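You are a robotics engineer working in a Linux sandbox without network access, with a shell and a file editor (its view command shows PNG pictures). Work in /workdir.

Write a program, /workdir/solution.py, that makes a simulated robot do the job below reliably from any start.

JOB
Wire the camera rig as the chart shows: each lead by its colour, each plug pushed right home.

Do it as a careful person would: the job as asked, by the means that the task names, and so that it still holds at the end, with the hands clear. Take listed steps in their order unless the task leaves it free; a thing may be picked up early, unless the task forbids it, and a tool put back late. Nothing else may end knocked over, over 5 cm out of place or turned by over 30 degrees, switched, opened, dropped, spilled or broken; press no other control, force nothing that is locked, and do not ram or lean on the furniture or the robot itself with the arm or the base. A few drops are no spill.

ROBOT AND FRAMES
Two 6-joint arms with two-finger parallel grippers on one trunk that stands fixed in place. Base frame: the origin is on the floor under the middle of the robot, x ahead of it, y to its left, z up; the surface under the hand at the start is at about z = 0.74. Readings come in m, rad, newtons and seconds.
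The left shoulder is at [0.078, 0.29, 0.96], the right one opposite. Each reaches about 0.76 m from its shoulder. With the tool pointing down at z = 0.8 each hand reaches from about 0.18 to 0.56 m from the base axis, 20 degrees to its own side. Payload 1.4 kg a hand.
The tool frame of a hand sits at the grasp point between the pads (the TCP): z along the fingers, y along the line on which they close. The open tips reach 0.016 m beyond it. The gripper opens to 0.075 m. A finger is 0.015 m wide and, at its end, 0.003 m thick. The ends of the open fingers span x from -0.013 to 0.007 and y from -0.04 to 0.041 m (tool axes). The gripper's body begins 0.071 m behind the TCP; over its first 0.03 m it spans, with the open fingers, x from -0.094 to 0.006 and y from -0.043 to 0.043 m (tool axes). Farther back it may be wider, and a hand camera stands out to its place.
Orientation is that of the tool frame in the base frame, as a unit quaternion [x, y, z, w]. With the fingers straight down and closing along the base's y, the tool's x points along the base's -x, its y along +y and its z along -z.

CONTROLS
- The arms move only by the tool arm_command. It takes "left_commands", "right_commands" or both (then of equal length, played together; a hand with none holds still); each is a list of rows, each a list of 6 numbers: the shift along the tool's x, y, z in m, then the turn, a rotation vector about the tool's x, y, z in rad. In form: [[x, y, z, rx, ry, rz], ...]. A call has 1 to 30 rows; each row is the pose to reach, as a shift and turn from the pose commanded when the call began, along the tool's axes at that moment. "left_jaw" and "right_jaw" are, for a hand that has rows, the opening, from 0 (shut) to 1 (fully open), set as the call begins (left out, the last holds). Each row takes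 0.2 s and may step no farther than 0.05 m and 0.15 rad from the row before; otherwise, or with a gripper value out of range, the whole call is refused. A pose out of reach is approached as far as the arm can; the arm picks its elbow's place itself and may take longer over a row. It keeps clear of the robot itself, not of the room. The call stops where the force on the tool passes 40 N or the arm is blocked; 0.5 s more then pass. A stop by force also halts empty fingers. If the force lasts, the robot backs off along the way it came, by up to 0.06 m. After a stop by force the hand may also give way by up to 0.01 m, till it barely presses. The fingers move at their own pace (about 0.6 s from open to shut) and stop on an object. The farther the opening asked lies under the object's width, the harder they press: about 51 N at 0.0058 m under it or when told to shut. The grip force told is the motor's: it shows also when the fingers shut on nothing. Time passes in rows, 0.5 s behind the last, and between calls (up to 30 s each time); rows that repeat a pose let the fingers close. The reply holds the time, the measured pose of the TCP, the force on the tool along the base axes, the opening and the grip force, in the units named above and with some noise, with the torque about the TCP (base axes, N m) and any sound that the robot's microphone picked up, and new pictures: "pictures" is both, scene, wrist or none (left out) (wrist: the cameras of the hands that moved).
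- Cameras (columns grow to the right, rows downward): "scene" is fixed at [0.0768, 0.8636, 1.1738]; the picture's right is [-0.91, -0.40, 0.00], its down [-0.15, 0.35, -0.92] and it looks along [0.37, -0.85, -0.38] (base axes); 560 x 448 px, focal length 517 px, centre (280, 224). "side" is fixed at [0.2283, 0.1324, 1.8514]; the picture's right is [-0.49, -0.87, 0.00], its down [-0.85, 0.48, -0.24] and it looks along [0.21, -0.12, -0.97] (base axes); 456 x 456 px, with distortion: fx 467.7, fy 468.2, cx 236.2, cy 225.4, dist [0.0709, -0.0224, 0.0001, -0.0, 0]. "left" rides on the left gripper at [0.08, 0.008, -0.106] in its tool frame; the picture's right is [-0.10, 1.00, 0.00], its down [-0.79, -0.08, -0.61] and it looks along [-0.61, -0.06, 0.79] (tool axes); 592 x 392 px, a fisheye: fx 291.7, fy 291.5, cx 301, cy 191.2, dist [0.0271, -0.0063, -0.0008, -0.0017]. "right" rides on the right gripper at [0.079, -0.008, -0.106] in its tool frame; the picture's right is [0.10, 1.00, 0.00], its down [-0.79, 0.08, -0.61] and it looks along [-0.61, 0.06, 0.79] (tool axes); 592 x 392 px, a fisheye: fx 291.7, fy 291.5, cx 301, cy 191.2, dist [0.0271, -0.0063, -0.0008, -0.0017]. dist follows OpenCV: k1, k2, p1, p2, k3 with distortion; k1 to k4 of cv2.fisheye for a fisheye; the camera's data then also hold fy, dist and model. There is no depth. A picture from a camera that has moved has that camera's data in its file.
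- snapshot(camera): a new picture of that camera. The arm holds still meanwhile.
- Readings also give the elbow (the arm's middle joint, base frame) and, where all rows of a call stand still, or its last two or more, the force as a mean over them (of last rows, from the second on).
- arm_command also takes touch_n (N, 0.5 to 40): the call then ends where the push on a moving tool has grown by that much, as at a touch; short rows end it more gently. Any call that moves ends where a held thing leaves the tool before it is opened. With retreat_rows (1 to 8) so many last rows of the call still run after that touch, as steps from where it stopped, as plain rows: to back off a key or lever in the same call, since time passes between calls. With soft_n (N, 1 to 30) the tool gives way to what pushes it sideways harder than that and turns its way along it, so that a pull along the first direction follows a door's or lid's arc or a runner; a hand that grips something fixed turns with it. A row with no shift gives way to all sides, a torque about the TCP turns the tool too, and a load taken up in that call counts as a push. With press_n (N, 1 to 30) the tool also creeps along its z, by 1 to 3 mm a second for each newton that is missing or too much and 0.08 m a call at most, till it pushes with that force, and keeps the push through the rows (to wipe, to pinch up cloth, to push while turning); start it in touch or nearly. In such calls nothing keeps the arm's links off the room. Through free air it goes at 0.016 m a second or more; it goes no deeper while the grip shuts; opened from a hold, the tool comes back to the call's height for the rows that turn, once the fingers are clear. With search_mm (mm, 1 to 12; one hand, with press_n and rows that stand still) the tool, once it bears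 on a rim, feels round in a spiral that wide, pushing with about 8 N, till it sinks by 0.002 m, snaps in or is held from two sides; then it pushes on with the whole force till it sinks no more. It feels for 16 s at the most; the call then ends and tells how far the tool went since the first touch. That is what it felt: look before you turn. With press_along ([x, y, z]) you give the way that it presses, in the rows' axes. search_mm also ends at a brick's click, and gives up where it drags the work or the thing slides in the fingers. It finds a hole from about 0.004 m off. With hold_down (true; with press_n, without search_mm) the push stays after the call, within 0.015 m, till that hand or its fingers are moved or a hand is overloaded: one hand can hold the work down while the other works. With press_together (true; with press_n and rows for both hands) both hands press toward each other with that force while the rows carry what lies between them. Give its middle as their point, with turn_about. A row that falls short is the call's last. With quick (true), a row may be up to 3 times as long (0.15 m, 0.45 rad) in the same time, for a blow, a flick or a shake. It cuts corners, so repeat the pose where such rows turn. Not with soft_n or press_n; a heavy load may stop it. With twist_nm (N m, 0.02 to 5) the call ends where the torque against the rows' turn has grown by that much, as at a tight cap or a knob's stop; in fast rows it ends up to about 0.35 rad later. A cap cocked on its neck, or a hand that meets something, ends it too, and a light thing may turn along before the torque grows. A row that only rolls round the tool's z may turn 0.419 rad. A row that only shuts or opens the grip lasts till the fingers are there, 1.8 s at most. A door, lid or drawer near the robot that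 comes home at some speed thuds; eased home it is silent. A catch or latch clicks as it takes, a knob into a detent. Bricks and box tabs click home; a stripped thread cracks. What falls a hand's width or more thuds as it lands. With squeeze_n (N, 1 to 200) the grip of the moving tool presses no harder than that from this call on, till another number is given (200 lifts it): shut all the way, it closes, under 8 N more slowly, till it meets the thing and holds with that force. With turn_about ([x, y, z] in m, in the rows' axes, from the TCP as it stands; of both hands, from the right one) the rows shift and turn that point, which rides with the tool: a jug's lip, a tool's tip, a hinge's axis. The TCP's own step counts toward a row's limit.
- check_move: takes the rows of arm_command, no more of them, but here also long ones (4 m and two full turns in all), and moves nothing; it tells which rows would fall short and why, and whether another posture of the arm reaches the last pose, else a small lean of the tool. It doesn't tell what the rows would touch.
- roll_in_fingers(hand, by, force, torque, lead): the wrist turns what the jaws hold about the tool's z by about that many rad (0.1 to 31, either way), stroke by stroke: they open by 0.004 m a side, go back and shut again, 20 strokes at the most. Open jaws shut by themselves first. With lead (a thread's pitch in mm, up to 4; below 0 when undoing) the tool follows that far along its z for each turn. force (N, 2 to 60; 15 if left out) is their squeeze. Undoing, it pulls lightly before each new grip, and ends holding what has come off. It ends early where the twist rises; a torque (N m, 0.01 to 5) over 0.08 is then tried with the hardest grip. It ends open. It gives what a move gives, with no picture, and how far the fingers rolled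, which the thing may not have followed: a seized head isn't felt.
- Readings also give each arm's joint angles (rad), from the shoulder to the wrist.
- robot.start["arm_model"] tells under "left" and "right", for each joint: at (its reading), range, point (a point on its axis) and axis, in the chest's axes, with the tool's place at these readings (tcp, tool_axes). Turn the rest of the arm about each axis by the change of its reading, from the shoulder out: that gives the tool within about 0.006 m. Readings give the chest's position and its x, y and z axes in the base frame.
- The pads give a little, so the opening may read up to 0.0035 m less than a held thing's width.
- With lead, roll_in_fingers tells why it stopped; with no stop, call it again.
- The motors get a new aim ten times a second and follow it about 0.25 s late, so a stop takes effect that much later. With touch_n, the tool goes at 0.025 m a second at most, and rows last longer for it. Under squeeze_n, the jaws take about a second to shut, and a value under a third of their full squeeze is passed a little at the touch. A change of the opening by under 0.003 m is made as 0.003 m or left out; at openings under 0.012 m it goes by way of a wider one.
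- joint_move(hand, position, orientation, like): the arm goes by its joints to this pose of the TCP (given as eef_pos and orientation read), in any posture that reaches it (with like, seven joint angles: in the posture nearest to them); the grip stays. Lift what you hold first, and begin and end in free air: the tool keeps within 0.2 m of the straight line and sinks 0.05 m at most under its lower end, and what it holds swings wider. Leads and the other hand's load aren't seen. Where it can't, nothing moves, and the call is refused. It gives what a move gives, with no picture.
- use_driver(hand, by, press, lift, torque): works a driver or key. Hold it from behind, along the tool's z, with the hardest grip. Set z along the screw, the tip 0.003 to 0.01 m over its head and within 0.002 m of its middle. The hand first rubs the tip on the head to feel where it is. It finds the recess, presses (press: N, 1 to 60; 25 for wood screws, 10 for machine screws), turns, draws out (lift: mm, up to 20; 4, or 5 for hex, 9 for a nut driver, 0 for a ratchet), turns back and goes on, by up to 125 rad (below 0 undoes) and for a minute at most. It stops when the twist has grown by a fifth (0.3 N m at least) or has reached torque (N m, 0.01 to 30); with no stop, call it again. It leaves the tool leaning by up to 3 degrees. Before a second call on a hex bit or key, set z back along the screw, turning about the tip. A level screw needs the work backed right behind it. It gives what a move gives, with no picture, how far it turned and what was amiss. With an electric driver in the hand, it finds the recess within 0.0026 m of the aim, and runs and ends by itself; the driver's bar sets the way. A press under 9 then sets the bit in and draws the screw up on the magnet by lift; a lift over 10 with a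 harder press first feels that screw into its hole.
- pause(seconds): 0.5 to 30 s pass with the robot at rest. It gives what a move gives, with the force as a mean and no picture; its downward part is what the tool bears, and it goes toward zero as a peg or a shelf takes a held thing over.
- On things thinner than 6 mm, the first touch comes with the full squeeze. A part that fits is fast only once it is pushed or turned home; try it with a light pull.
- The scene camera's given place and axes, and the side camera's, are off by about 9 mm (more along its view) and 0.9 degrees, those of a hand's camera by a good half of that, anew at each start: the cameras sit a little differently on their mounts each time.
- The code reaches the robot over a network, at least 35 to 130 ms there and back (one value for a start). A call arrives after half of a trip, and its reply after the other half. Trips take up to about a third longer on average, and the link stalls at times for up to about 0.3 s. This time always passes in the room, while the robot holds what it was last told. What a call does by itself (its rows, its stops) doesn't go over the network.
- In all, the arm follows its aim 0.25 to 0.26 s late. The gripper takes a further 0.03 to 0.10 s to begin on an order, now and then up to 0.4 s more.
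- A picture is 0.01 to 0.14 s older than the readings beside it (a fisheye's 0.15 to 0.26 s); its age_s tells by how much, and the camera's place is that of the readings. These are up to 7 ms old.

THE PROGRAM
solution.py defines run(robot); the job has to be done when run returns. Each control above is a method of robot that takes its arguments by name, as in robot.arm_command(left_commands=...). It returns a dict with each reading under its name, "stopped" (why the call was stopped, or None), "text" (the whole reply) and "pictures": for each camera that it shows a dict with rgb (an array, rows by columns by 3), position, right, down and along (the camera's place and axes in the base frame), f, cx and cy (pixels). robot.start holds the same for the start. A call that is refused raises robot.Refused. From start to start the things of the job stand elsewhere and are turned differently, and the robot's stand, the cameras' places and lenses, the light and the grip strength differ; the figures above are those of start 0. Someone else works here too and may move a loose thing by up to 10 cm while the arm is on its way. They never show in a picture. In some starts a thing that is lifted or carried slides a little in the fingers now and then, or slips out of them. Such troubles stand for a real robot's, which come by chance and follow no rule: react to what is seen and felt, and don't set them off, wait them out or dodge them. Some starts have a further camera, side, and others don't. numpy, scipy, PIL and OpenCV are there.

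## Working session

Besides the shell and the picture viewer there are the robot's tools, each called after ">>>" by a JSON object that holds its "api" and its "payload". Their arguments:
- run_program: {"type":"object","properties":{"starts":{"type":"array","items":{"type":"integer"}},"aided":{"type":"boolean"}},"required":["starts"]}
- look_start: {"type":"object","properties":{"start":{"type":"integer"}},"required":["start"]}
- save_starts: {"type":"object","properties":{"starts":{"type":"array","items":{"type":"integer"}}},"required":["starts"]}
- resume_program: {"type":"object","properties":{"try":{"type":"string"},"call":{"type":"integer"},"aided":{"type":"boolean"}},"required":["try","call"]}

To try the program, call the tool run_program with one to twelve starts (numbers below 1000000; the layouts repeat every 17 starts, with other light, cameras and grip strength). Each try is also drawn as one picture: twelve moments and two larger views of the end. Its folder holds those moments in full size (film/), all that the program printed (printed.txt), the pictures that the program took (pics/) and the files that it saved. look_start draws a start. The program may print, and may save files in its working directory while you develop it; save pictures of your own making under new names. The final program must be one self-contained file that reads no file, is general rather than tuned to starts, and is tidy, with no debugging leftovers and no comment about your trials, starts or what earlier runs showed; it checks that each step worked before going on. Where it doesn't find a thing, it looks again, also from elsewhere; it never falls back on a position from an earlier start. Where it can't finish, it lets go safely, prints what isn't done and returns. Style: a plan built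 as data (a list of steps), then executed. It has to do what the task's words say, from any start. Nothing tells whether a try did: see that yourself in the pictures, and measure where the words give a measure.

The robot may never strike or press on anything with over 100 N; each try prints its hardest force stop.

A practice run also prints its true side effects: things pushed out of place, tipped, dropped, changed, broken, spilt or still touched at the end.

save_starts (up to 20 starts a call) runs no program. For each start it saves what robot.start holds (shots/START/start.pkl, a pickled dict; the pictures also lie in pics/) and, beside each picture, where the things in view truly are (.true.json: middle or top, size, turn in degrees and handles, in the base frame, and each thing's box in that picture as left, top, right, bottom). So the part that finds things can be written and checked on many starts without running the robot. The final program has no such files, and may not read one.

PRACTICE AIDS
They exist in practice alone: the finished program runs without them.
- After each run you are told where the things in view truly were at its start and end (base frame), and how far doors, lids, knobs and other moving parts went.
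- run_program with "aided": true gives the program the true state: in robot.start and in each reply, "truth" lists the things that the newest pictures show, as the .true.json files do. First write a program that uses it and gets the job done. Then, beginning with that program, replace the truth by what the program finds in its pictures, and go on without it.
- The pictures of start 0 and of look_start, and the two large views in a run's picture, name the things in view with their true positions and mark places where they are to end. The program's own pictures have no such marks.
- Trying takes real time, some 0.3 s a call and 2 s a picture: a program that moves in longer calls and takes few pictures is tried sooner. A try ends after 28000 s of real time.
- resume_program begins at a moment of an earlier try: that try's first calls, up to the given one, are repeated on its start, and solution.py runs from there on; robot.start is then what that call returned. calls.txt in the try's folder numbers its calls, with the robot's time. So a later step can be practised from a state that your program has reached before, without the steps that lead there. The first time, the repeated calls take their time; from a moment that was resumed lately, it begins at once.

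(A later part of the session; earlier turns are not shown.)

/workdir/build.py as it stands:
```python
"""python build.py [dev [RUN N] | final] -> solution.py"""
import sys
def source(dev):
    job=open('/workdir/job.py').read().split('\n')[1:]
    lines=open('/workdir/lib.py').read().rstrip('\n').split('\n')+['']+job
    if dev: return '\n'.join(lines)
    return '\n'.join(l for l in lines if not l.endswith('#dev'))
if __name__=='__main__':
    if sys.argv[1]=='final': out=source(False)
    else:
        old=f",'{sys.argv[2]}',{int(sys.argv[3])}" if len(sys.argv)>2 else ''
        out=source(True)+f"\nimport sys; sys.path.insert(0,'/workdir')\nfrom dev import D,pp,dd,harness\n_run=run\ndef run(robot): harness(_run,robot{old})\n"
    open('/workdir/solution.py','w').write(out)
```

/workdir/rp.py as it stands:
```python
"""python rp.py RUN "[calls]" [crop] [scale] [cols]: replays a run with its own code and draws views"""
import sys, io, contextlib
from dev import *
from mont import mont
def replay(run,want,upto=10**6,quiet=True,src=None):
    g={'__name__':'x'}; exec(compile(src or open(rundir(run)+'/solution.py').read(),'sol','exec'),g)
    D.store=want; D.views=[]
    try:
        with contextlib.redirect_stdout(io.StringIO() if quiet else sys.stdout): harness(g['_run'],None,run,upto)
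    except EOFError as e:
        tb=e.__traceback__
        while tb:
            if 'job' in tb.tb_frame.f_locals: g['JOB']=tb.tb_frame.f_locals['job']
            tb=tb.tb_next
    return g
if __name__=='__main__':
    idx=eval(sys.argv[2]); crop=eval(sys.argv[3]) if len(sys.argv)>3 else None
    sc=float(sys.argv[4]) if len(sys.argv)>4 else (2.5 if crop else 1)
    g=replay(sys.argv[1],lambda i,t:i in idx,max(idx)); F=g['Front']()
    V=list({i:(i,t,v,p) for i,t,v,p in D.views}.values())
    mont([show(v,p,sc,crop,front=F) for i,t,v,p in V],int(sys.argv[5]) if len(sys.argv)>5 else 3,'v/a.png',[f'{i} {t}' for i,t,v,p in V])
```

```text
[323] seat TRIGGER/SYNC B 23 [ 0.6 -0.2 -0.6 -0.2  1.9 -0.4] 0.85 1.0 [0.6 0.4]
[323] seat TRIGGER/POWER 23 [ 1.3 -0.6 -0.6  0.0  0.4  0.3] 1.0 1.0 [1.3 1.2]
[324] seat SUPPLY/TRIGGER 9 [ 1.1  0.3 -0.7  0.3 -1.3  0.0] 1.0 1.0 [1.1 1.0]
[324] seat SUPPLY/LAMP 9 [ 0.5 -0.0 -0.2  0.0  1.0  0.7] 1.0 1.0 [0.5 0.4]
[324] seat LAMP/POWER 9 [ 0.5 -0.3 -0.3 -0.0  0.1  0.5] 0.96 1.0 [0.5 0.3]
Not plugged in: RECORDER/LAN

start 8: the program ran to its end; ended at 1748 s after 795 calls; force stops 0; side effects: none; picture: runs/018_start8/film.png
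truly, at the start (base frame, m): white lead middle [0.39, 0.445, 0.743]; white plug middle [0.51, 0.448, 0.747], turned -101.0 degrees; white plug middle [0.501, 0.399, 0.747], turned -101.0 degrees; red lead middle [0.303, 0.25, 0.744]; red plug middle [0.422, 0.281, 0.746], turned -85.0 degrees; red plug middle [0.416, 0.237, 0.746], turned -83.0 degrees; green lead middle [0.362, 0.211, 0.743]; green plug middle [0.48, 0.178, 0.746], turned -120.0 degrees; green plug middle [0.449, 0.136, 0.746], turned -108.0 degrees; yellow lead middle [0.327, 0.005, 0.744]; yellow plug middle [0.447, 0.042, 0.746], turned -82.0 degrees; yellow plug middle [0.442, -0.011, 0.746], turned -83.0 degrees; purple lead middle [0.315, -0.054, 0.744]; purple plug middle [0.433, -0.049, 0.746], turned -101.0 degrees; purple plug middle [0.429, -0.101, 0.746], turned -100.0 degrees; black lead middle [0.291, -0.33, 0.743]
truly, at the end (base frame, m): white lead middle [0.393, 0.371, 0.752]; white plug middle [0.525, 0.385, 0.781], turned -90.0 degrees; white plug middle [0.469, 0.271, 0.747], turned -125.0 degrees; red lead middle [0.411, 0.182, 0.762]; red plug middle [0.523, 0.245, 0.78], turned -89.0 degrees; red plug middle [0.523, 0.121, 0.781], turned -90.0 degrees; green lead middle [0.416, 0.105, 0.763]; green plug middle [0.523, 0.194, 0.781], turned -88.0 degrees; green plug middle [0.523, 0.016, 0.781], turned -90.0 degrees; yellow lead middle [0.382, 0.01, 0.753]; yellow plug middle [0.525, 0.079, 0.781], turned -90.0 degrees; yellow plug middle [0.42, -0.142, 0.747], turned -131.0 degrees; purple lead middle [0.361, -0.152, 0.746]; purple plug middle [0.438, -0.249, 0.747], turned -122.0 degrees; purple plug middle [0.377, -0.254, 0.747], turned -131.0 degrees; black lead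 middle [0.344, -0.194, 0.745]
 c0.02 v0.00 t14) or(-100,-390,-12 s0.70 c0.00 v0.00 t0) or(-94,-336,-6 s0.80 c0.00 v0.00 t14)
[777] tow purple right [-24.0   0.0   0.0   0.0   0.0   0.0] 24 False 0.0
[778] pick 2 [0.0 0.0 0.0 0.0 0.0 0.0] plug [-171.9 -259.9  -41.6    0.0   -0.0  -70.0] 0.82 off [-1.1  7.3 27.4  0.9  0.5  1.1] [ 0.1 -0.3  0.6]
[779] pick 0 [0.0 0.0 0.0 0.0 0.0 0.0] plug [-170.7 -259.2  -41.7   -0.2   -0.2  -68.7] 0.86 off [-2.0  3.7  6.6  0.8  0.8 -1.1] [-2.8  0.5 11.5]
[780] pick 2 [0.0 0.0 0.0 0.0 0.0 0.0] plug [-170.9 -259.5  -42.3   -0.0   -0.0  -68.6] 0.82 off [-2.2  0.7  6.3  0.3  1.1  0.1] [-2.9  0.6 12.7]
[781] pick 0 [0.0 0.0 0.0 0.0 0.0 0.0] plug [-171.2 -258.5  -42.2   -0.0   -0.0  -69.3] 0.9 off [-1.8 -1.0  6.3  0.3  1.1  1.1] [-3.9 -0.2 12.9]
[782] pick 0 [0.0 0.0 0.0 0.0 0.0 0.0] plug [-171.1 -258.8  -41.8   -0.1   -0.1  -69.1] 0.93 off [-0.0 -0.3  6.4  0.4  0.9 -0.1] [-3.7 -0.0 12.9]
[783] width 0.0115 60.1
[783] put down [-145.0 -240.6  -35.3    0.0    0.0    0.0]
[788] note 13 [-0.3 -1.7  1.8 -0.1 -0.3 -0.1] ye(-109,-151,-40 s0.85 c0.00 v0.00 t14) pu(-90,-255,-32 s0.76 c0.37 v0.00 t14) pu(-152,-261,-41 s0.78 c0.00 v0.00 t14) bl(-87,-285,-41 s0.72 c0.02 v0.00 t14) or(-86,-397,-10 s0.84 c0.11 v0.00 t14) or(-82,-340,-6 s0.79 c0.11 v0.00 t14)
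[789] seat LAMP/POWER 35 [ 4.7 -0.1  0.1  0.0 -0.2 -0.2] 0.07 0.0 [ 4.7 -6.1]
[789] seat SUPPLY/LAMP 35 [-6.8  0.1 -0.0 -0.0 -0.1 -0.0] 0.07 0.0 [ 0.0 -6.8]
[789] seat SUPPLY/TRIGGER 35 [-2.8 -0.2  0.0  0.0  0.2  0.2] 0.12 0.03 [-2.7 -2.8]
[790] seat TRIGGER/POWER 42 [-2.6  0.2  0.0 -0.0  0.1 -0.2] 0.14 0.0 [-2.5 -2.6]
[790] seat TRIGGER/SYNC B 42 [0.0 0.0 0.0 0.0 0.0 0.0] 0.0 0.0 [ 0.0 -5.9]
[790] seat TRIGGER/SYNC A 42 [-6.2 -0.0 -0.0 -0.0 -0.0  0.0] 0.05 0.0 [ 0.0 -6.2]
[790] seat CAMERA B/SYNC 42 [0.0 0.0 0.0 0.0 0.0 0.0] 0.0 0.0 [ 0.0 -6.0]
[792] seat CAMERA B/DATA 31 [ 0.3 -0.0 -0.1  0.1 -0.6 -0.7] 1.0 1.0 [0.3 0.3]
[792] seat CAMERA A/SYNC 31 [ 0.9 -0.2 -0.4 -0.1 -0.7 -0.0] 0.98 1.0 [0.9 0.8]
[792] seat CAMERA A/DATA 31 [ 0.6 -0.1 -0.4  0.6 -0.5 -0.5] 1.0 1.0 [0.6 0.7]
[792] seat RECORDER/CAM B 31 [ 0.1  0.0 -0.2 -0.1 -0.4  2.1] 1.0 1.0 [0.1 0.0]
[793] seat RECORDER/CAM A 13 [-0.6 -0.1  0.1 -0.1 -1.1  0.0] 1.0 1.0 [-0.6 -0.7]
[793] seat RECORDER/LAN 13 [ 3.8  0.1  0.1 -0.1  0.3  0.3] 0.22 0.0 [ 3.8 -8.1]
[793] seat NETWORK/LAN 13 [ 0.0  0.1 -0.2 -0.1 -0.2  0.4] 0.98 1.0 [ 0.0 -0.1]
Not plugged in: RECORDER/LAN, TRIGGER/SYNC A, CAMERA B/SYNC, TRIGGER/SYNC B, TRIGGER/POWER, SUPPLY/TRIGGER, SUPPLY/LAMP, LAMP/POWER
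```

```bash
cd /workdir; pkill -f "sleep 60"; awk 'NR%20<2' /tmp/mon.txt | head -12; for s in 0 1 2 3 4 5 6 7 8; do d=runs/018_start$s; echo "== $s $(stat -c '%w' $d/printed.txt | cut -c12-19) $(stat -c '%y' $d/printed.txt | cut -c12-19) blocked $(grep -c '!!.*blocked' $d/printed.txt) pops $(grep -c '!!.*pop' $d/printed.txt)"; grep -v '^ *\[' $d/printed.txt | sort | uniq -c | sort -rn; done
```

```text
Mem:            3984         324        3529          13         351        3659
 23:40:46 up  2:08,  0 users,  load average: 0.42, 0.60, 0.38
Mem:            3984        1512        2100          13         599        2472
 23:50:46 up  2:18,  0 users,  load average: 0.13, 0.31, 0.33
Mem:            3984        1506        2144          13         566        2478
 00:00:46 up  2:28,  0 users,  load average: 0.24, 0.34, 0.33
Mem:            3984        1116        2572          13         531        2868
 00:10:46 up  2:38,  0 users,  load average: 0.22, 0.24, 0.27
Mem:            3984         877        2906          13         437        3106
 00:20:47 up  2:48,  0 users,  load average: 0.22, 0.15, 0.18
Mem:            3984         618        3242          13         360        3366
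== 0 23:34:14 00:01:09 blocked 17 pops 0
      6 insert: the plug has shifted in the fingers
      5 carry: the plug has shifted in the fingers
      3 pick: the plug is not under the hand
      1 insert: the plug does not go in
      1 Not plugged in: RECORDER/LAN
== 1 23:34:13 00:11:36 blocked 17 pops 0
      5 pick: the plug is not under the hand
      5 carry: the plug has shifted in the fingers
      4 insert: the plug does not go in
      3 insert: the plug has shifted in the fingers
      2 pick: the fingers do not get down beside the plug
      1 Not plugged in: NETWORK/LAN, RECORDER/LAN
== 2 23:33:18 00:13:00 blocked 24 pops 0
      7 insert: the plug has shifted in the fingers
      6 insert: the plug does not go in
      2 pick: the plug is not under the hand
      1 carry: the plug has shifted in the fingers
      1 Not plugged in: RECORDER/LAN
== 3 23:34:15 23:52:47 blocked 14 pops 0
      1 pick: the fingers do not get down beside the plug
      1 insert: the plug has shifted in the fingers
      1 All plugs are in.
== 4 23:33:21 00:29:02 blocked 22 pops 0
     15 pick: the plug is not under the hand
     15 pick: the fingers do not get down beside the plug
      8 insert: the plug has shifted in the fingers
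      7 insert: the plug does not go in
      1 carry: the arm met something
      1 Not plugged in: NETWORK/LAN, RECORDER/LAN, CAMERA A/DATA, RECORDER/CAM B, CAMERA B/DATA, CAMERA B/SYNC
== 5 23:33:20 00:23:30 blocked 24 pops 0
      8 insert: the plug has shifted in the fingers
      8 insert: the plug does not go in
      2 carry: the plug has shifted in the fingers
      1 Not plugged in: RECORDER/LAN
== 6 23:33:21 00:04:45 blocked 17 pops 0
      5 pick: the fingers do not get down beside the plug
      3 pick: the plug is not under the hand
      3 insert: the plug does not go in
      2 insert: the plug has shifted in the fingers
      1 carry: the plug has shifted in the fingers
      1 approach: the plug is not where it was
      1 All plugs are in.
== 7 23:34:11 23:55:13 blocked 12 pops 0
      4 insert: the plug has shifted in the fingers
      3 carry: the plug has shifted in the fingers
      1 pick: the plug is not under the hand
      1 Not plugged in: RECORDER/LAN
== 8 23:34:56 00:21:38 blocked 5 pops 0
     29 pick: the fingers do not get down beside the plug
      6 carry: the plug has shifted in the fingers
      5 insert: the plug has shifted in the fingers
      2 pick: the plug is not under the hand
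      1 insert: the plug does not go in
      1 Not plugged in: RECORDER/LAN, TRIGGER/SYNC A, CAMERA B/SYNC, TRIGGER/SYNC B, TRIGGER/POWER, SUPPLY/TRIGGER, SUPPLY/LAMP, LAMP/POWER
```

```bash
cd /workdir; ls; wc -l lib.py job.py dev.py build.py rp.py; cat job.py
```

```text
__pycache__
build.py
dev.py
job.py
lib.py
mont.py
old
pics
plot.py
rp.py
runs
shots
solution.py
start0
t1.py
t2.py
t3.py
v
  836 lib.py
  634 job.py
   79 dev.py
   13 build.py
   21 rp.py
 1583 total
from lib import *  #dev

# -------------------------------------------------------------- loose plugs

TILT = 27 * DEG
HOLD_AT = 23.5 * MM
ON_TABLE = np.diag([0.004, 0.004, 0.0003, 0.005, 0.005, 0.2]) ** 2
IN_SOCKET = np.diag([0.004, 0.0008, 0.0006, 0.02, 0.05, 0.03]) ** 2


def socket_pose(socket):
    return Pose((0, SOCKETS[socket][1] * MM, 0))


def spread_about(pose, view, sizes):
    """A covariance from sizes along and across the line of sight to pose, and about pose's axes."""
    ray = (pose.p - view.camera.p) / np.linalg.norm(pose.p - view.camera.p)
    along, across, *turns = np.array(sizes) ** 2
    spread = np.zeros((6, 6))
    spread[:3, :3] = across * np.eye(3) + (along - across) * np.outer(ray, ray)
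    spread[3:, 3:] = pose.R @ np.diag(turns) @ pose.R.T
    return spread


def slide(pose, view, axis, by):
    """pose, moved along the line of sight till its coordinate axis has changed by so much."""
    ray = pose.p - view.camera.p
    return pose.shifted(*(ray * by / ray[axis]))


def lattice(xs, ys, z):
    return np.array([(x, y, z) for x in xs for y in ys])


class Grip:
    """A way to take a lead with the fingertips on the table; tool is given in the plug's frame."""

    def __init__(self, shape, spot=Pose((-HOLD_AT, 0, 0)), tilt=TILT, flipped=False, clutter=0.0):
        self.spot, self.tilt, self.flipped, self.clutter = spot, tilt, flipped, clutter
        self.on_body = spot.p[0] > -shape.length
        self.width = shape.width if self.on_body else 6 * MM
        self.jaw = self.width + (7 * MM if clutter > 0.05 and self.on_body else 11 * MM)
        heading = flat_pose(spot.p, spot.yaw + np.pi * flipped)
        tool = heading @ tool_pose((-10 * MM * np.sin(tilt), 0, 0), 0, tilt)
        self.tool = tool.shifted(z=-shape.height / 2 - (tool @ FINGER)[:, 2].min())


class Plug:
    """A loose plug as it was last seen."""

    def __init__(self, colour, shape, pose, score, ground):
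        self.colour, self.shape, self.pose, self.score, self.ground = colour, shape, pose, score, ground
        self.middle = pose @ np.array([-shape.length / 2, 0, 0])
        self.trail = ground.trail(colour, shape, pose)
        self.beside = ground.view.free.copy()
        for part in shape.parts:
            hull = cv2.convexHull(ground.view.project(pose @ part).round().astype(np.int32))
            cv2.fillConvexPoly(self.beside, hull, 0)
            cv2.polylines(self.beside, [hull], True, 0, 4)
        self.grip = Grip(shape, clutter=self.clutter(Pose((-HOLD_AT, 0, 0)), shape.width))
        top = ground.view.paints_at(pose @ lattice(np.arange(-30, -2) * MM, (-0.002, 0.002), shape.height / 2))
        neutral = (COLOURS.index("white"), COLOURS.index("black"), BARE, -1)
        self.covered = float((~np.isin(top, (COLOURS.index(colour), *neutral))).mean())

    def clutter(self, spot, width):
        """The share of the room for the fingers at spot that is taken by other things."""
        gaps = width / 2 + np.arange(1.5, 9) * MM
        room = self.pose @ spot @ lattice(np.arange(-8, 8.1, 1.5) * MM, np.r_[gaps, -gaps], 0)
        room[:, 2] = TABLE_Z + 2.5 * MM
        view = self.ground.view
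        shown = sample(self.beside, view.project(room), cv2.INTER_NEAREST) > 0
        return float((shown & (view.paints_at(room) != BARE)).sum() / max(shown.sum(), len(room) / 2))

    def gone_in(self, view):
        """Whether a view shows the bare table where the plug lay."""
        body = self.pose @ lattice(np.arange(-30, -1) * MM, (-0.003, 0, 0.003), 0)
        return (view.paints_at(body) == BARE).mean() > 0.5

    def grips(self):
        """The ways to take hold of the plug or its cord, in order to move it."""
        spots = [(Pose((-back * MM, 0, 0)), self.shape.width) for back in (10, 17, 24, 29)]
        spots += [(Pose((-43 * MM, 0, 0)), 8 * MM)] + [(self.pose.inv() @ pose, 7 * MM) for pose in self.trail]
        for spot, width in spots:
            clutter = self.clutter(spot, width)
            for tilt, flipped in itertools.product(np.array([-12, 8, 24, 35]) * DEG, (False, True)):
                yield Grip(self.shape, spot, tilt, flipped, clutter)


# ------------------------------------------------------------------- the job

WIRING = {
    "white": ("NETWORK/LAN", "RECORDER/LAN"),
    "red": ("RECORDER/CAM A", "CAMERA A/DATA"),
    "green": ("RECORDER/CAM B", "CAMERA B/DATA"),
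    "yellow": ("CAMERA A/SYNC", "TRIGGER/SYNC A"),
    "purple": ("CAMERA B/SYNC", "TRIGGER/SYNC B"),
    "black": ("TRIGGER/POWER", "SUPPLY/TRIGGER"),
    "orange": ("SUPPLY/LAMP", "LAMP/POWER"),
}
CLEAR_Z = 0.04
CARRY_Z = 0.02
# x and z of the tool, its tilt and its opening, for looks at the table
LOOKOUTS = [(-0.17, 0.09, 0, 0.0), (-0.09, 0.04, 15, 0.075), (-0.24, 0.10, -15, 0.0), (-0.12, 0.04, 32, 0.075)]
# where the nose is aimed, try by try, in mm to the left of and above a socket's middle
AIMS = [(0, 0), (0, 0), (0, 0), (0, 1.2), (0, -1.2), (1.2, 0), (-1.2, 0), (0, 0), (0, 2.2), (0, -2.2), (2.2, 0), (-2.2, 0)]
# newtons, row by row
FEEL = (4, 8, 10, 10)
PUSHES = [(11, 21, 28, 28, 12, 4, 4), (11, 23, 32, 32, 12, 4, 4), (11, 25, 36, 36, 12, 4, 4)]


class Setback(Exception):
    """A step that did not work out."""


class Job:
    """The state of the work. Its steps may give further steps, which are then taken first."""

    def __init__(self, robot):
        self.robot, self.front = robot, Front()
        self.hands = {side: Hand(robot, side, self.front) for side in ("left", "right")}
        self.wiring = {socket: colour for colour, ends in WIRING.items() for socket in ends}
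        self.shapes = {colour: Shape(SOCKETS[socket][0]) for socket, colour in self.wiring.items()}
        self.loose, self.seated, self.awkward = [], set(), set()
        self.tries, self.searches, self.checks = dict.fromkeys(self.wiring, 0), dict.fromkeys(WIRING, 0), 0
        self.tried_spots, self.checked = [], False
        self.hand = None

    # ---- moving about

    def use(self, side):
        """Makes the hand of a side the working one, with the other one out of its way."""
        if self.hand and self.hand.side != side:
            self.park(self.hand.side)
        self.hand = self.hands[side]
        return self.hand

    def go(self, *waypoints, **options):
        view = self.hand.move(*waypoints, **options)
        if self.hand.stopped:
            raise Setback("the arm met something")
        return view

    def look(self, *waypoints, **options):
        return self.settle(self.go(*waypoints, look=True, **options))

    def settle(self, view):
        """Places a view by the rig's lettering, with the known plugs left out."""
        for socket in self.seated:
            view.cover(self.shapes[self.wiring[socket]], socket_pose(socket))
        if self.hand.load:
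            view.cover(self.hand.load.shape, self.hand.tool @ self.hand.load.held)
        before = view.camera  #dev
        self.hand.sight(view)
        view.jump = dd(view.camera.minus(before))  #dev
        return view

    def route(self, goal):
        """Waypoints to goal that pass over everything on the table."""
        here = self.hand.tool
        rise = [here.shifted(z=CLEAR_Z - here.p[2])] if here.p[2] < CLEAR_Z - 0.008 else []
        drop = [goal.shifted(z=CLEAR_Z - goal.p[2])] if goal.p[2] < CLEAR_Z - 0.008 else []
        return rise + drop + [goal]

    def sides_near(self, y):
        """Both sides, first the one that is nearer to a place along the rig."""
        place = self.hands["left"].base.inv() @ np.array([0, y, 0])
        return ("left", "right") if place[1] > 0 else ("right", "left")

    def clearance(self, points):
        """How far points stay from the devices and the seated plugs."""
        boxes = [((0.1, 0, -0.011), (0.1, 0.42, 0.05))]
        for socket in self.seated:
            shape, y = self.shapes[self.wiring[socket]], socket_pose(socket).p[1]
            boxes += [((-0.016, y, -0.001), (0.017, shape.width / 2, shape.height / 2 + 0.001)),
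                      ((-0.040, y, -0.002), (0.008, 0.005, 0.006))]
        middles, halves = np.array(boxes).transpose(1, 0, 2)
        gaps = abs(points[:, None] - middles) - halves
        return (np.linalg.norm(gaps.clip(0), axis=2) + gaps.max(2).clip(None, 0)).min()

    def allows(self, side, plug, grip):
        """Whether a hand can take a grip without touching the devices or the seated plugs."""
        tool = plug.pose @ grip.tool
        return (abs(tool.yaw) < 110 * DEG and self.clearance(tool @ gripper_points(grip.jaw)) > 0.0025
                and self.hands[side].reaches(tool))

    # ---- keeping track of the plugs

    def missing(self, colour):
        """How many plugs of a colour are still to be plugged in."""
        return sum(self.wiring[socket] == colour for socket in self.wiring.keys() - self.seated)

    def lying(self, colour):
        return [plug for plug in self.loose if plug.colour == colour]

    def note(self, view):
        """Brings the list of loose plugs up to date from a view; gives those that it shows."""
        ground, fresh = Ground(view), []
        for colour, shape in self.shapes.items():
            lenient = self.searches[colour] > 1
            for score, pose in ground.plugs(colour, shape) if self.missing(colour) else ():
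                pose, _, agreeing = shape.fit(view, colour, pose, ON_TABLE, reaches=(3, 2, 1.5), nose=False)
                plug = Plug(colour, shape, flat_pose(pose.p, pose.yaw), score, ground)
                plain = ground.shows(shape, pose) and score > 0.55 and agreeing > 0.4
                if (plain and (len(plug.trail) > 1 or score > 0.7)) or (lenient and len(plug.trail) > 3):
                    fresh.append(plug)
        older = [plug for plug in self.loose if not plug.gone_in(view)]
        self.loose = []
        for plug in sorted(fresh, key=lambda plug: -plug.score) + older:
            apart = all(np.linalg.norm(plug.middle - other.middle) > 0.011 for other in self.loose)
            if apart and len(self.lying(plug.colour)) < self.missing(plug.colour):
                self.loose.append(plug)
        D.keep('note', view, [(p.shape, p.pose) for p in self.loose], f"{view.patches} {view.jump}", ' '.join(f"{p.colour[:2]}({p.pose.p[0]*1e3:.0f},{p.pose.p[1]*1e3:.0f},{p.pose.yaw/DEG:.0f} s{p.score:.2f} c{p.grip.clutter:.2f} v{p.covered:.2f} t{len(p.trail)})" for p in fresh))  #dev
        return [plug for plug in fresh if plug in self.loose]

    def plug_in(self, view, socket):
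        """The pose of the plug that is seen in a socket, or None."""
        colour, hole = self.wiring[socket], socket_pose(socket)
        shape = self.shapes[colour]
        fits = [shape.fit(view, colour, hole.shifted(-out), IN_SOCKET, reaches=(4, 3, 2, 1.5), nose=False)
                for out in (0, 0.006)]
        pose, _, agreeing = max(fits, key=lambda fit: fit[2] + 4 * fit[0].p[0].clip(None, 0))
        body = view.paints_at(pose @ lattice(np.arange(-29, -3) * MM, (-0.003, 0, 0.003), 0.003))
        boot = view.paints_at(pose @ lattice(np.arange(-48, -40) * MM, (-0.001, 0, 0.001), 0))
        share = (boot != BARE).mean() if colour == "white" else (body == COLOURS.index(colour)).mean()
        D.keep('seat', view, [(shape, pose)], socket, view.patches, pp(hole.inv() @ pose), round(agreeing, 2), round(share, 2), np.array([f[0].p[0] * 1e3 for f in fits]))  #dev
        return pose if share > 0.5 and agreeing > (0.5 if colour == "white" else 0.3) else None

    # ---- choosing what to do

    def fitter(self, plug, socket):
        """The side that can take a plug as it lies and put it into socket, or None."""
        hole = socket_pose(socket)
        for side in self.sides_near((2 * hole.p[1] + plug.middle[1]) / 3):
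            if self.allows(side, plug, plug.grip) and self.hands[side].reaches(hole @ plug.grip.tool, 0.025):
                return side

    def cost(self, plug, socket):
        """How unpromising it is to put plug into socket next."""
        y, half_done = socket_pose(socket).p[1], self.missing(plug.colour) == 1
        cost = 4 * plug.grip.clutter + 8 * plug.covered + 0.6 * self.tries[socket] - 0.5 * half_done
        cost += 2 * abs(plug.middle[1] - y) - 3 * plug.middle[0] * (not half_done)
        for other in self.loose:
            x, aside = -other.middle[0], other.middle[1] - y
            if other is not plug:
                cost += np.interp(x, (0.06, 0.12, 0.22), (2.0, 1.0, 0.3)) * np.exp(-(aside / (0.02 + 0.1 * x)) ** 2)
        for other, end in itertools.product(self.lying(plug.colour), WIRING[plug.colour]):
            cost += 1.2 * ((plug.middle[1] - other.middle[1]) * (y - socket_pose(end).p[1]) < 0)
        return cost

    def tow_grip(self, plug):
        """The best side and grip for moving a plug to a handier place."""
        def cost(grip):
            spot, heading = plug.pose @ grip.spot.p, (plug.pose @ grip.tool).yaw
            tried = sum(np.linalg.norm(spot - other) < 0.01 for other in self.tried_spots)
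            return (4 * grip.clutter + 8 * abs(grip.spot.p[0] + HOLD_AT) + 0.3 * (not grip.on_body) + 0.5 * tried
                    + 0.4 * abs(grip.tilt - 20 * DEG) + 0.15 * heading ** 2)

        for grip in sorted(plug.grips(), key=cost):
            for side in self.sides_near(plug.middle[1]):
                if self.allows(side, plug, grip):
                    return side, grip
        raise Setback("there is no way to take hold of the plug")

    def free_place(self, plug, socket, least):
        """A clear place for the held plug, at least so far from where it lay; the pose of the plug there."""
        ground, hand = plug.ground, self.hand
        taken = np.where(ground.seen, ~np.isin(ground.paint, (BARE, COLOURS.index(plug.colour))), 0.2).astype(np.float32)
        lines = [other.pose @ np.array([[0, 0, 0], [-0.05, 0, 0]]) for other in self.loose]
        lines += [socket_pose(end) @ np.array([[0, 0, 0], [-0.11, 0, 0]]) for end in self.seated]
        for line in lines:
            cv2.line(taken, *map(tuple, ground.cells(line).round().astype(int)), 1.0, 12)
        crowd = cv2.blur(taken, (61, 37))
        places = lattice(np.arange(-0.15, -0.064, 0.005), plug.middle[1] + np.arange(-0.2, 0.2, 0.005), 0)
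        shifts = places[:, :2] - plug.pose.p[:2]
        costs = 6 * sample(crowd, ground.cells(places - [0.02, 0, 0]), cv2.INTER_NEAREST)
        costs += 6 * np.linalg.norm(shifts, axis=1) + 1.5 * abs(places[:, 1] - socket_pose(socket).p[1])
        costs += 2 * (np.linalg.norm(shifts, axis=1) < least)
        costs += 0 if plug.taken.on_body else 30 * (abs(shifts[:, 1]) + shifts[:, 0]).clip(0)
        fitter = self.hands[self.sides_near(socket_pose(socket).p[1])[0]]
        costs += 20 * (-fitter.sign * places[:, 1] - 0.05).clip(0)
        for (x, y, _), kept in itertools.product(places[costs.argsort()[:150]], (0, 0.3, 0.6)):
< truncated lines 307-392 >
... np.linalg.norm(other.middle - plug.middle)
                      for other in self.note(view) if other.colour == plug.colour}
            nearest = min(shifts, key=shifts.get, default=None)
            unseen = plug in self.loose
            if unseen:
                self.loose.remove(plug)
            if nearest and shifts[nearest] < 0.025:
                return nearest
            plug = Plug(plug.colour, plug.shape, plug.pose, 0.0, Ground(view))
            if unseen and len(plug.trail) > 3:
                self.loose.append(plug)
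                self.awkward.add(plug.colour)
                return plug
            if not nearest:
                break
            plug = nearest
        raise Setback("the plug is not where it was")

    def approach(self, plug, socket):
        """Plans the work on one plug: into its socket if it lies handy, else first to a better place."""
        y = socket_pose(socket).p[1]
        self.tries[socket] += 1
        self.checked = False
        D.say('=====', plug.colour, socket, pp(plug.pose), 'try', self.tries[socket])  #dev
        for other in self.loose:
            if other is not plug and other.pose.p[0] > -0.045 and abs(other.middle[1] - y) < 0.025 and self.tries[socket] < 3:
                return self.tow(self.inspect(other, self.sides_near(y)[0]), WIRING[other.colour][0])
        plug = self.inspect(plug, self.fitter(plug, socket) or self.sides_near(plug.middle[1])[0])
        side = self.fitter(plug, socket)
        untidy = (plug.grip.clutter > 0.3 or plug.covered > 0.1) and self.tries[socket] % 3 != 0
        if not side or untidy or plug.colour in self.awkward:
            return self.tow(plug, socket)
        return [("pick", plug, plug.grip, side, socket), ("carry", socket), ("insert", socket), ("release",),
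                ("confirm", socket)]

    def tow(self, plug, socket):
        self.awkward.discard(plug.colour)
        side, grip = self.tow_grip(plug)
        self.tried_spots.append(plug.pose @ grip.spot.p)
        D.say('tow', plug.colour, side, pp(grip.spot), round(grip.tilt / DEG), grip.flipped, round(grip.clutter, 2))  #dev
        return [("pick", plug, grip, side, socket), ("put_down", 0.03), ("release",), ("look_back", plug)]

    def pick(self, plug, grip, side, socket):
        """Lowers the fingers round a plug or its cord till they touch the table, and shuts them."""
        hand, shape, pose, exact = self.use(side), plug.shape, plug.pose, grip is plug.grip
        room, lead = (grip.jaw - grip.width) / 2, np.zeros(3)

        def sight(view, pose, depth):
            spread = spread_about(pose, view, (depth, 0.004, 0.01, 0.01, 0.1))
            seen, _, agreeing = shape.fit(view, plug.colour, pose, spread, nose=False)
            D.keep('pick', view, [(shape, seen)], view.patches, view.jump, 'plug', pp(seen), round(agreeing, 2), 'off', dd(hand.tool.minus(seen @ grip.tool)), hand.force)  #dev
            if agreeing < 0.4 and exact:
                raise Setback("the plug is not under the hand")
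            pose = flat_pose(seen.p, seen.yaw) if agreeing > 0.4 and grip.on_body else pose
            miss = hand.tool.minus(pose @ grip.tool)
            return pose, (pose @ grip.spot).R.T @ miss[:3], miss[5]

        for _ in range(4):
            view = self.look(*self.route(pose @ grip.tool.shifted(z=0.022)), jaw=grip.jaw)
            pose, miss, turn = sight(view, pose, 0.004)
            if abs(miss[1]) < 0.004 and abs(miss[0]) < 0.01 and abs(turn) < 5 * DEG:
                break
        for attempt in range(4):
            goal = (pose @ grip.tool).shifted(*lead)
            view = self.settle(hand.move(goal.shifted(z=0.012), goal.shifted(z=-0.004), slow=1, press=np.zeros(6), look=True))
            lead = lead - 0.6 * np.clip(hand.tool.p - (pose @ grip.tool).p, -0.006, 0.006) * (1, 1, 0)
            pose, miss, turn = sight(view, pose, 0.004)
            if miss[2] > 0.009 and hand.force[2] > 5 and (attempt or abs(miss[1]) < room):
                break
            if miss[2] < 0.003:
                pose, miss, turn = sight(view, slide(pose, view, 2, miss[2]), 0.0002)
            if miss[2] < (0.003 if exact else 0.006) and abs(miss[1]) < room and -0.005 < miss[0] < 0.003 and abs(turn) < 6 * DEG:
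                break
            lead[2] -= 0.002 * (miss[2] > 0.003 and hand.force[2] < 4)
        if miss[2] > (0.003 if exact else 0.007) or abs(miss[1]) > room + 0.002 or abs(miss[0]) > 0.006:
            self.awkward.add(plug.colour)
            raise Setback("the fingers do not get down beside the plug")
        view = self.settle(hand.send([hand.aim] * 6, jaw=0.0, look=True))
        if exact:
            pose, _, _ = sight(view, slide(pose, view, 2, hand.tool.minus(pose @ grip.tool)[2]), 0.0002)
        D.say('width', hand.width, hand.reply[hand.side + '_grasp_force'])  #dev
        if not -0.005 < hand.width - grip.width < (0.0005 if exact else 0.004):
            self.awkward.add(plug.colour)
            raise Setback("the grip is not on the plug alone")
        plug.held, plug.taken, plug.socket, hand.load = hand.tool.inv() @ pose, grip, socket, plug
        self.loose.remove(plug)

    def way_out(self):
        """Waypoints that draw the held plug clear of the rig and raise it for carrying."""
        here, plug = self.hand.tool, self.hand.load
        outline = here @ plug.held @ np.vstack(plug.shape.parts)
        back, low = -0.056 - outline[:, 0].max(), outline[:, 2].mean() < -0.02
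        overhead = any(self.clearance(outline * (1, 1, 0) + (0, 0, z)) < 0.008 for z in (-0.004, 0.004))
        ways = [here.shifted(min(back, 0), 0, 0.004 * low)] if overhead else []
        if plug.taken.on_body:
            ways.append(here.shifted(min(back, 0), 0, CARRY_Z - (here @ plug.held).p[2]))
        return ways

    def carry(self, socket):
        """Brings the held plug before its socket."""
        plug, hole = self.hand.load, socket_pose(socket)
        poses = [hole.shifted(x - plug.shape.nose, 0, z) @ plug.held.inv()
                 for x, z in ((-0.045, CARRY_Z), (-0.018, 0.012), (-0.016, 0), (-0.009, -0.002))]
        self.check_grip(self.look(*self.way_out(), *poses, slow=1))

    def check_grip(self, view):
        """Measures anew how the plug sits in the fingers."""
        hand, plug = self.hand, self.hand.load
        if hand.width < plug.shape.width - 0.005:
            hand.load = None
            raise Setback("the plug slipped out")
        expected = hand.tool @ plug.held
        spread = spread_about(expected, view, (0.0002, 0.003, 0.01, 0.06, 0.02))
        fits = [plug.shape.fit(view, plug.colour, expected, spread, reaches=reaches, nose=False)
                for reaches in ((3, 2, 1.5, 1.5), (12, 8, 5, 3, 2, 1.5, 1.5))]
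        pose, _, agreeing = fits[int(fits[1][2] > fits[0][2] + 0.04)]
        D.keep('grip', view, [(plug.shape, pose)], view.patches, view.jump, 'change', dd(pose.minus(expected)), [round(f[2], 2) for f in fits], hand.width, 'plug', pp(pose), D.truth(hand, plug.colour))  #dev
        plug.held = hand.tool.inv() @ pose
        off = (plug.held @ plug.grip.tool).minus(Pose())
        if agreeing < 0.35 or np.linalg.norm(off[:3]) > 0.011 or np.linalg.norm(off[3:]) > 10 * DEG:
            raise Setback("the plug has shifted in the fingers")

    def nose_offset(self, socket):
        plug = self.hand.load
        return self.hand.tool @ plug.held @ np.array([plug.shape.nose, 0, 0]) - socket_pose(socket).p

    def push(self, socket, forces):
        """Presses the held plug along its socket with one force after another; tells whether it snapped home."""
        hand = self.hand
        newton, rest = hand.lead_for(np.array([1.0, 0, 0]), socket_pose(socket).p), hand.q - hand.sag
        hand.heard("snap", "click")
        view = self.settle(hand.send([rest + force * newton for force in forces], quick=True, look=True))
        D.keep('push', view, [(hand.load.shape, hand.tool @ hand.load.held)], max(forces), view.patches, view.jump, 'nose', self.nose_offset(socket) * 1e3, pp(hand.tool @ hand.load.held)[3:], hand.force, D.truth(hand, hand.load.colour), hand.sounds, hand.stopped)  #dev
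        snapped = hand.heard("snap", "click")
        return snapped and not (hand.stopped and "pop" in str(hand.reply.get("heard")))

    def ease(self):
        """Takes the strain off the arm."""
        hand = self.hand
        rest = hand.motors - hand.sag
        hand.send([hand.aim + (rest - hand.aim) * share for share in (0.5, 0.9, 0.9)])

    def insert(self, socket):
        """Sets the nose on the socket, feels whether it enters, and pushes it home."""
        hand, plug, hole, lead = self.hand, self.hand.load, socket_pose(socket), np.zeros(2)

        def tool_for(depth, aside):
            return hole.shifted(depth - plug.shape.nose, *aside) @ plug.held.inv()

        for aim in MM * np.array(AIMS):
            depth, *aside = self.nose_offset(socket)
            back = [tool_for(-0.004, aside)] if depth > -0.003 else []
            view = self.settle(hand.move(*back, tool_for(-0.006, aim + lead), tool_for(0.001, aim + lead), slow=3,
                                         press=hand.lead_for(np.array([2.0, 0, 0]), hole.p), look=True))
            self.check_grip(view)
            raw = self.nose_offset(socket)  #dev
            plug.held = hand.tool.inv() @ slide(hand.tool @ plug.held, view, 0, -self.nose_offset(socket)[0])
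            miss = self.nose_offset(socket)[1:] - aim
            D.say('peck aim', aim * 1e3, 'raw', raw * 1e3, 'nose', self.nose_offset(socket) * 1e3, hand.force)  #dev
            lead -= 0.4 * np.clip(miss, -0.002, 0.002)
            if abs(miss).max() > 0.0018:
                continue
            if self.push(socket, FEEL):
                return
            for forces, least in zip(PUSHES, (0.0007, 0.002, 0.003)):
                if self.nose_offset(socket)[0] < least:
                    break
                if self.push(socket, forces):
                    return
            self.ease()
        raise Setback("the plug does not go in")

    def release(self):
        """Opens the fingers without strain and lifts them clear."""
        hand, plug = self.hand, self.hand.load
        self.ease()
        hand.load = None
        hand.send([hand.motors - hand.sag] * 3, jaw=plug.taken.width + 0.012)
        hand.move(hand.tool.shifted(-0.004, 0, 0.02), hand.tool.shifted(-0.01, 0, CLEAR_Z - hand.tool.p[2]), hold=0)

    def put_down(self, least):
        """Lays the held plug on a clear part of the table."""
        hand, plug = self.hand, self.hand.load
        place = self.free_place(plug, plug.socket, least)
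        D.say('put down', pp(place))  #dev
        goal = place @ plug.taken.tool
        over = goal.shifted(z=CARRY_Z - place.p[2] if plug.taken.on_body else 0.004)
        hand.move(*self.way_out(), over, goal.shifted(z=0.008), goal, slow=1, press=np.zeros(6))
        plug.pose, plug.middle = place, place @ np.array([-plug.shape.length / 2, 0, 0])
        self.loose.append(plug)

    def look_back(self, plug):
        self.inspect(plug, self.hand.side)

    def confirm(self, socket):
        """Looks whether the plug has stayed in its socket."""
        self.seated.add(socket)
        view = self.look(tool_pose((-0.055, socket_pose(socket).p[1], 0.05), 0, 22 * DEG), jaw=0.06)
        if not self.plug_in(view, socket):
            return [("check", [socket])]
        self.note(view)

    def check_all(self):
        self.checks, self.checked = self.checks + 1, True
        sockets = list(SOCKETS)[::1 if self.hand and self.hand.side == "left" else -1]
        return [("check", sockets[a:b]) for a, b in ((0, 3), (3, 7), (7, 11), (11, 14))]

    def check(self, sockets):
        """Looks at some neighbouring sockets from above, and again at any whose plug does not seem home."""
        ys = {socket: socket_pose(socket).p[1] for socket in sockets}
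        found = {}
        for shift in (None, -0.03, 0.04):
            doubtful = [socket for socket in sockets if not found.get(socket) or found[socket].p[0] < -0.003]
            doubtful = [socket for socket in doubtful if shift is None or socket in self.seated or found[socket]]
            if not doubtful:
                break
            y = np.mean([ys[socket] for socket in doubtful]) + (shift or 0)
            self.use(self.sides_near(np.mean(list(ys.values())))[0])
            view = self.look(*self.route(tool_pose((-0.015, y, 0.078), 0, 20 * DEG)), jaw=0.0)
            for socket in doubtful:
                found[socket] = self.plug_in(view, socket) or found.get(socket)
        self.seated = (self.seated - set(sockets)) | {socket for socket in sockets if found[socket]}
        return [step for socket in sockets if found[socket] and found[socket].p[0] < -0.003
                for step in (("press_home", socket, found[socket]), ("release",))]

    def press_home(self, socket, pose):
        """Takes hold of a plug that stands out of its socket and pushes it in."""
        D.say('===== press home', socket, pp(pose))  #dev
        hand, colour = self.use(self.sides_near(pose.p[1])[0]), self.wiring[socket]
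        grip, self.checked = Grip(self.shapes[colour]), False
        goal = flat_pose(pose.p) @ grip.tool
        self.look(*self.route(goal.shifted(z=0.02)), jaw=grip.jaw)
        view = self.look(goal, slow=1)
        hand.send([hand.aim] * 6, jaw=0.0)
        plug = Plug(colour, self.shapes[colour], pose, 1.0, Ground(view))
        plug.held, plug.taken, plug.socket, hand.load = hand.tool.inv() @ flat_pose(pose.p), grip, socket, plug
        any(self.push(socket, forces) for forces in (FEEL, *PUSHES[:2]))

    def recover(self):
        """Lets go of whatever is held, on the table, and lifts the hand."""
        hand = self.hand
        if hand and hand.load:
            self.ease()
            self.put_down(0.0)
            self.release()
        elif hand:
            hand.send([hand.motors - hand.sag] * 3, jaw=min(hand.width + 0.01, 0.075))
            hand.move(hand.tool.shifted(z=max(0, CLEAR_Z - hand.tool.p[2])), hold=0)


def run(robot):
    job = Job(robot)
    plan = [("park", "left"),
            ("calibrate", "right"), ("survey", "right"),
            ("calibrate", "left"), ("survey", "left"),
            ("wire",)]
    while plan:
        action, *arguments = plan.pop(0)
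        try:
            plan[:0] = getattr(job, action)(*arguments) or []
        except (Setback, robot.Refused) as setback:
            print(f"{action}: {setback}")
            job.recover()
            plan = [] if action == "calibrate" else plan if action == "survey" else [("wire",)]
    for side in sorted(job.hands, key=lambda side: job.hands[side] is not job.hand):
        job.park(side)
    undone = [socket for socket in job.wiring if socket not in job.seated]
    print("Not plugged in: " + ", ".join(undone) if undone else "All plugs are in.")
```

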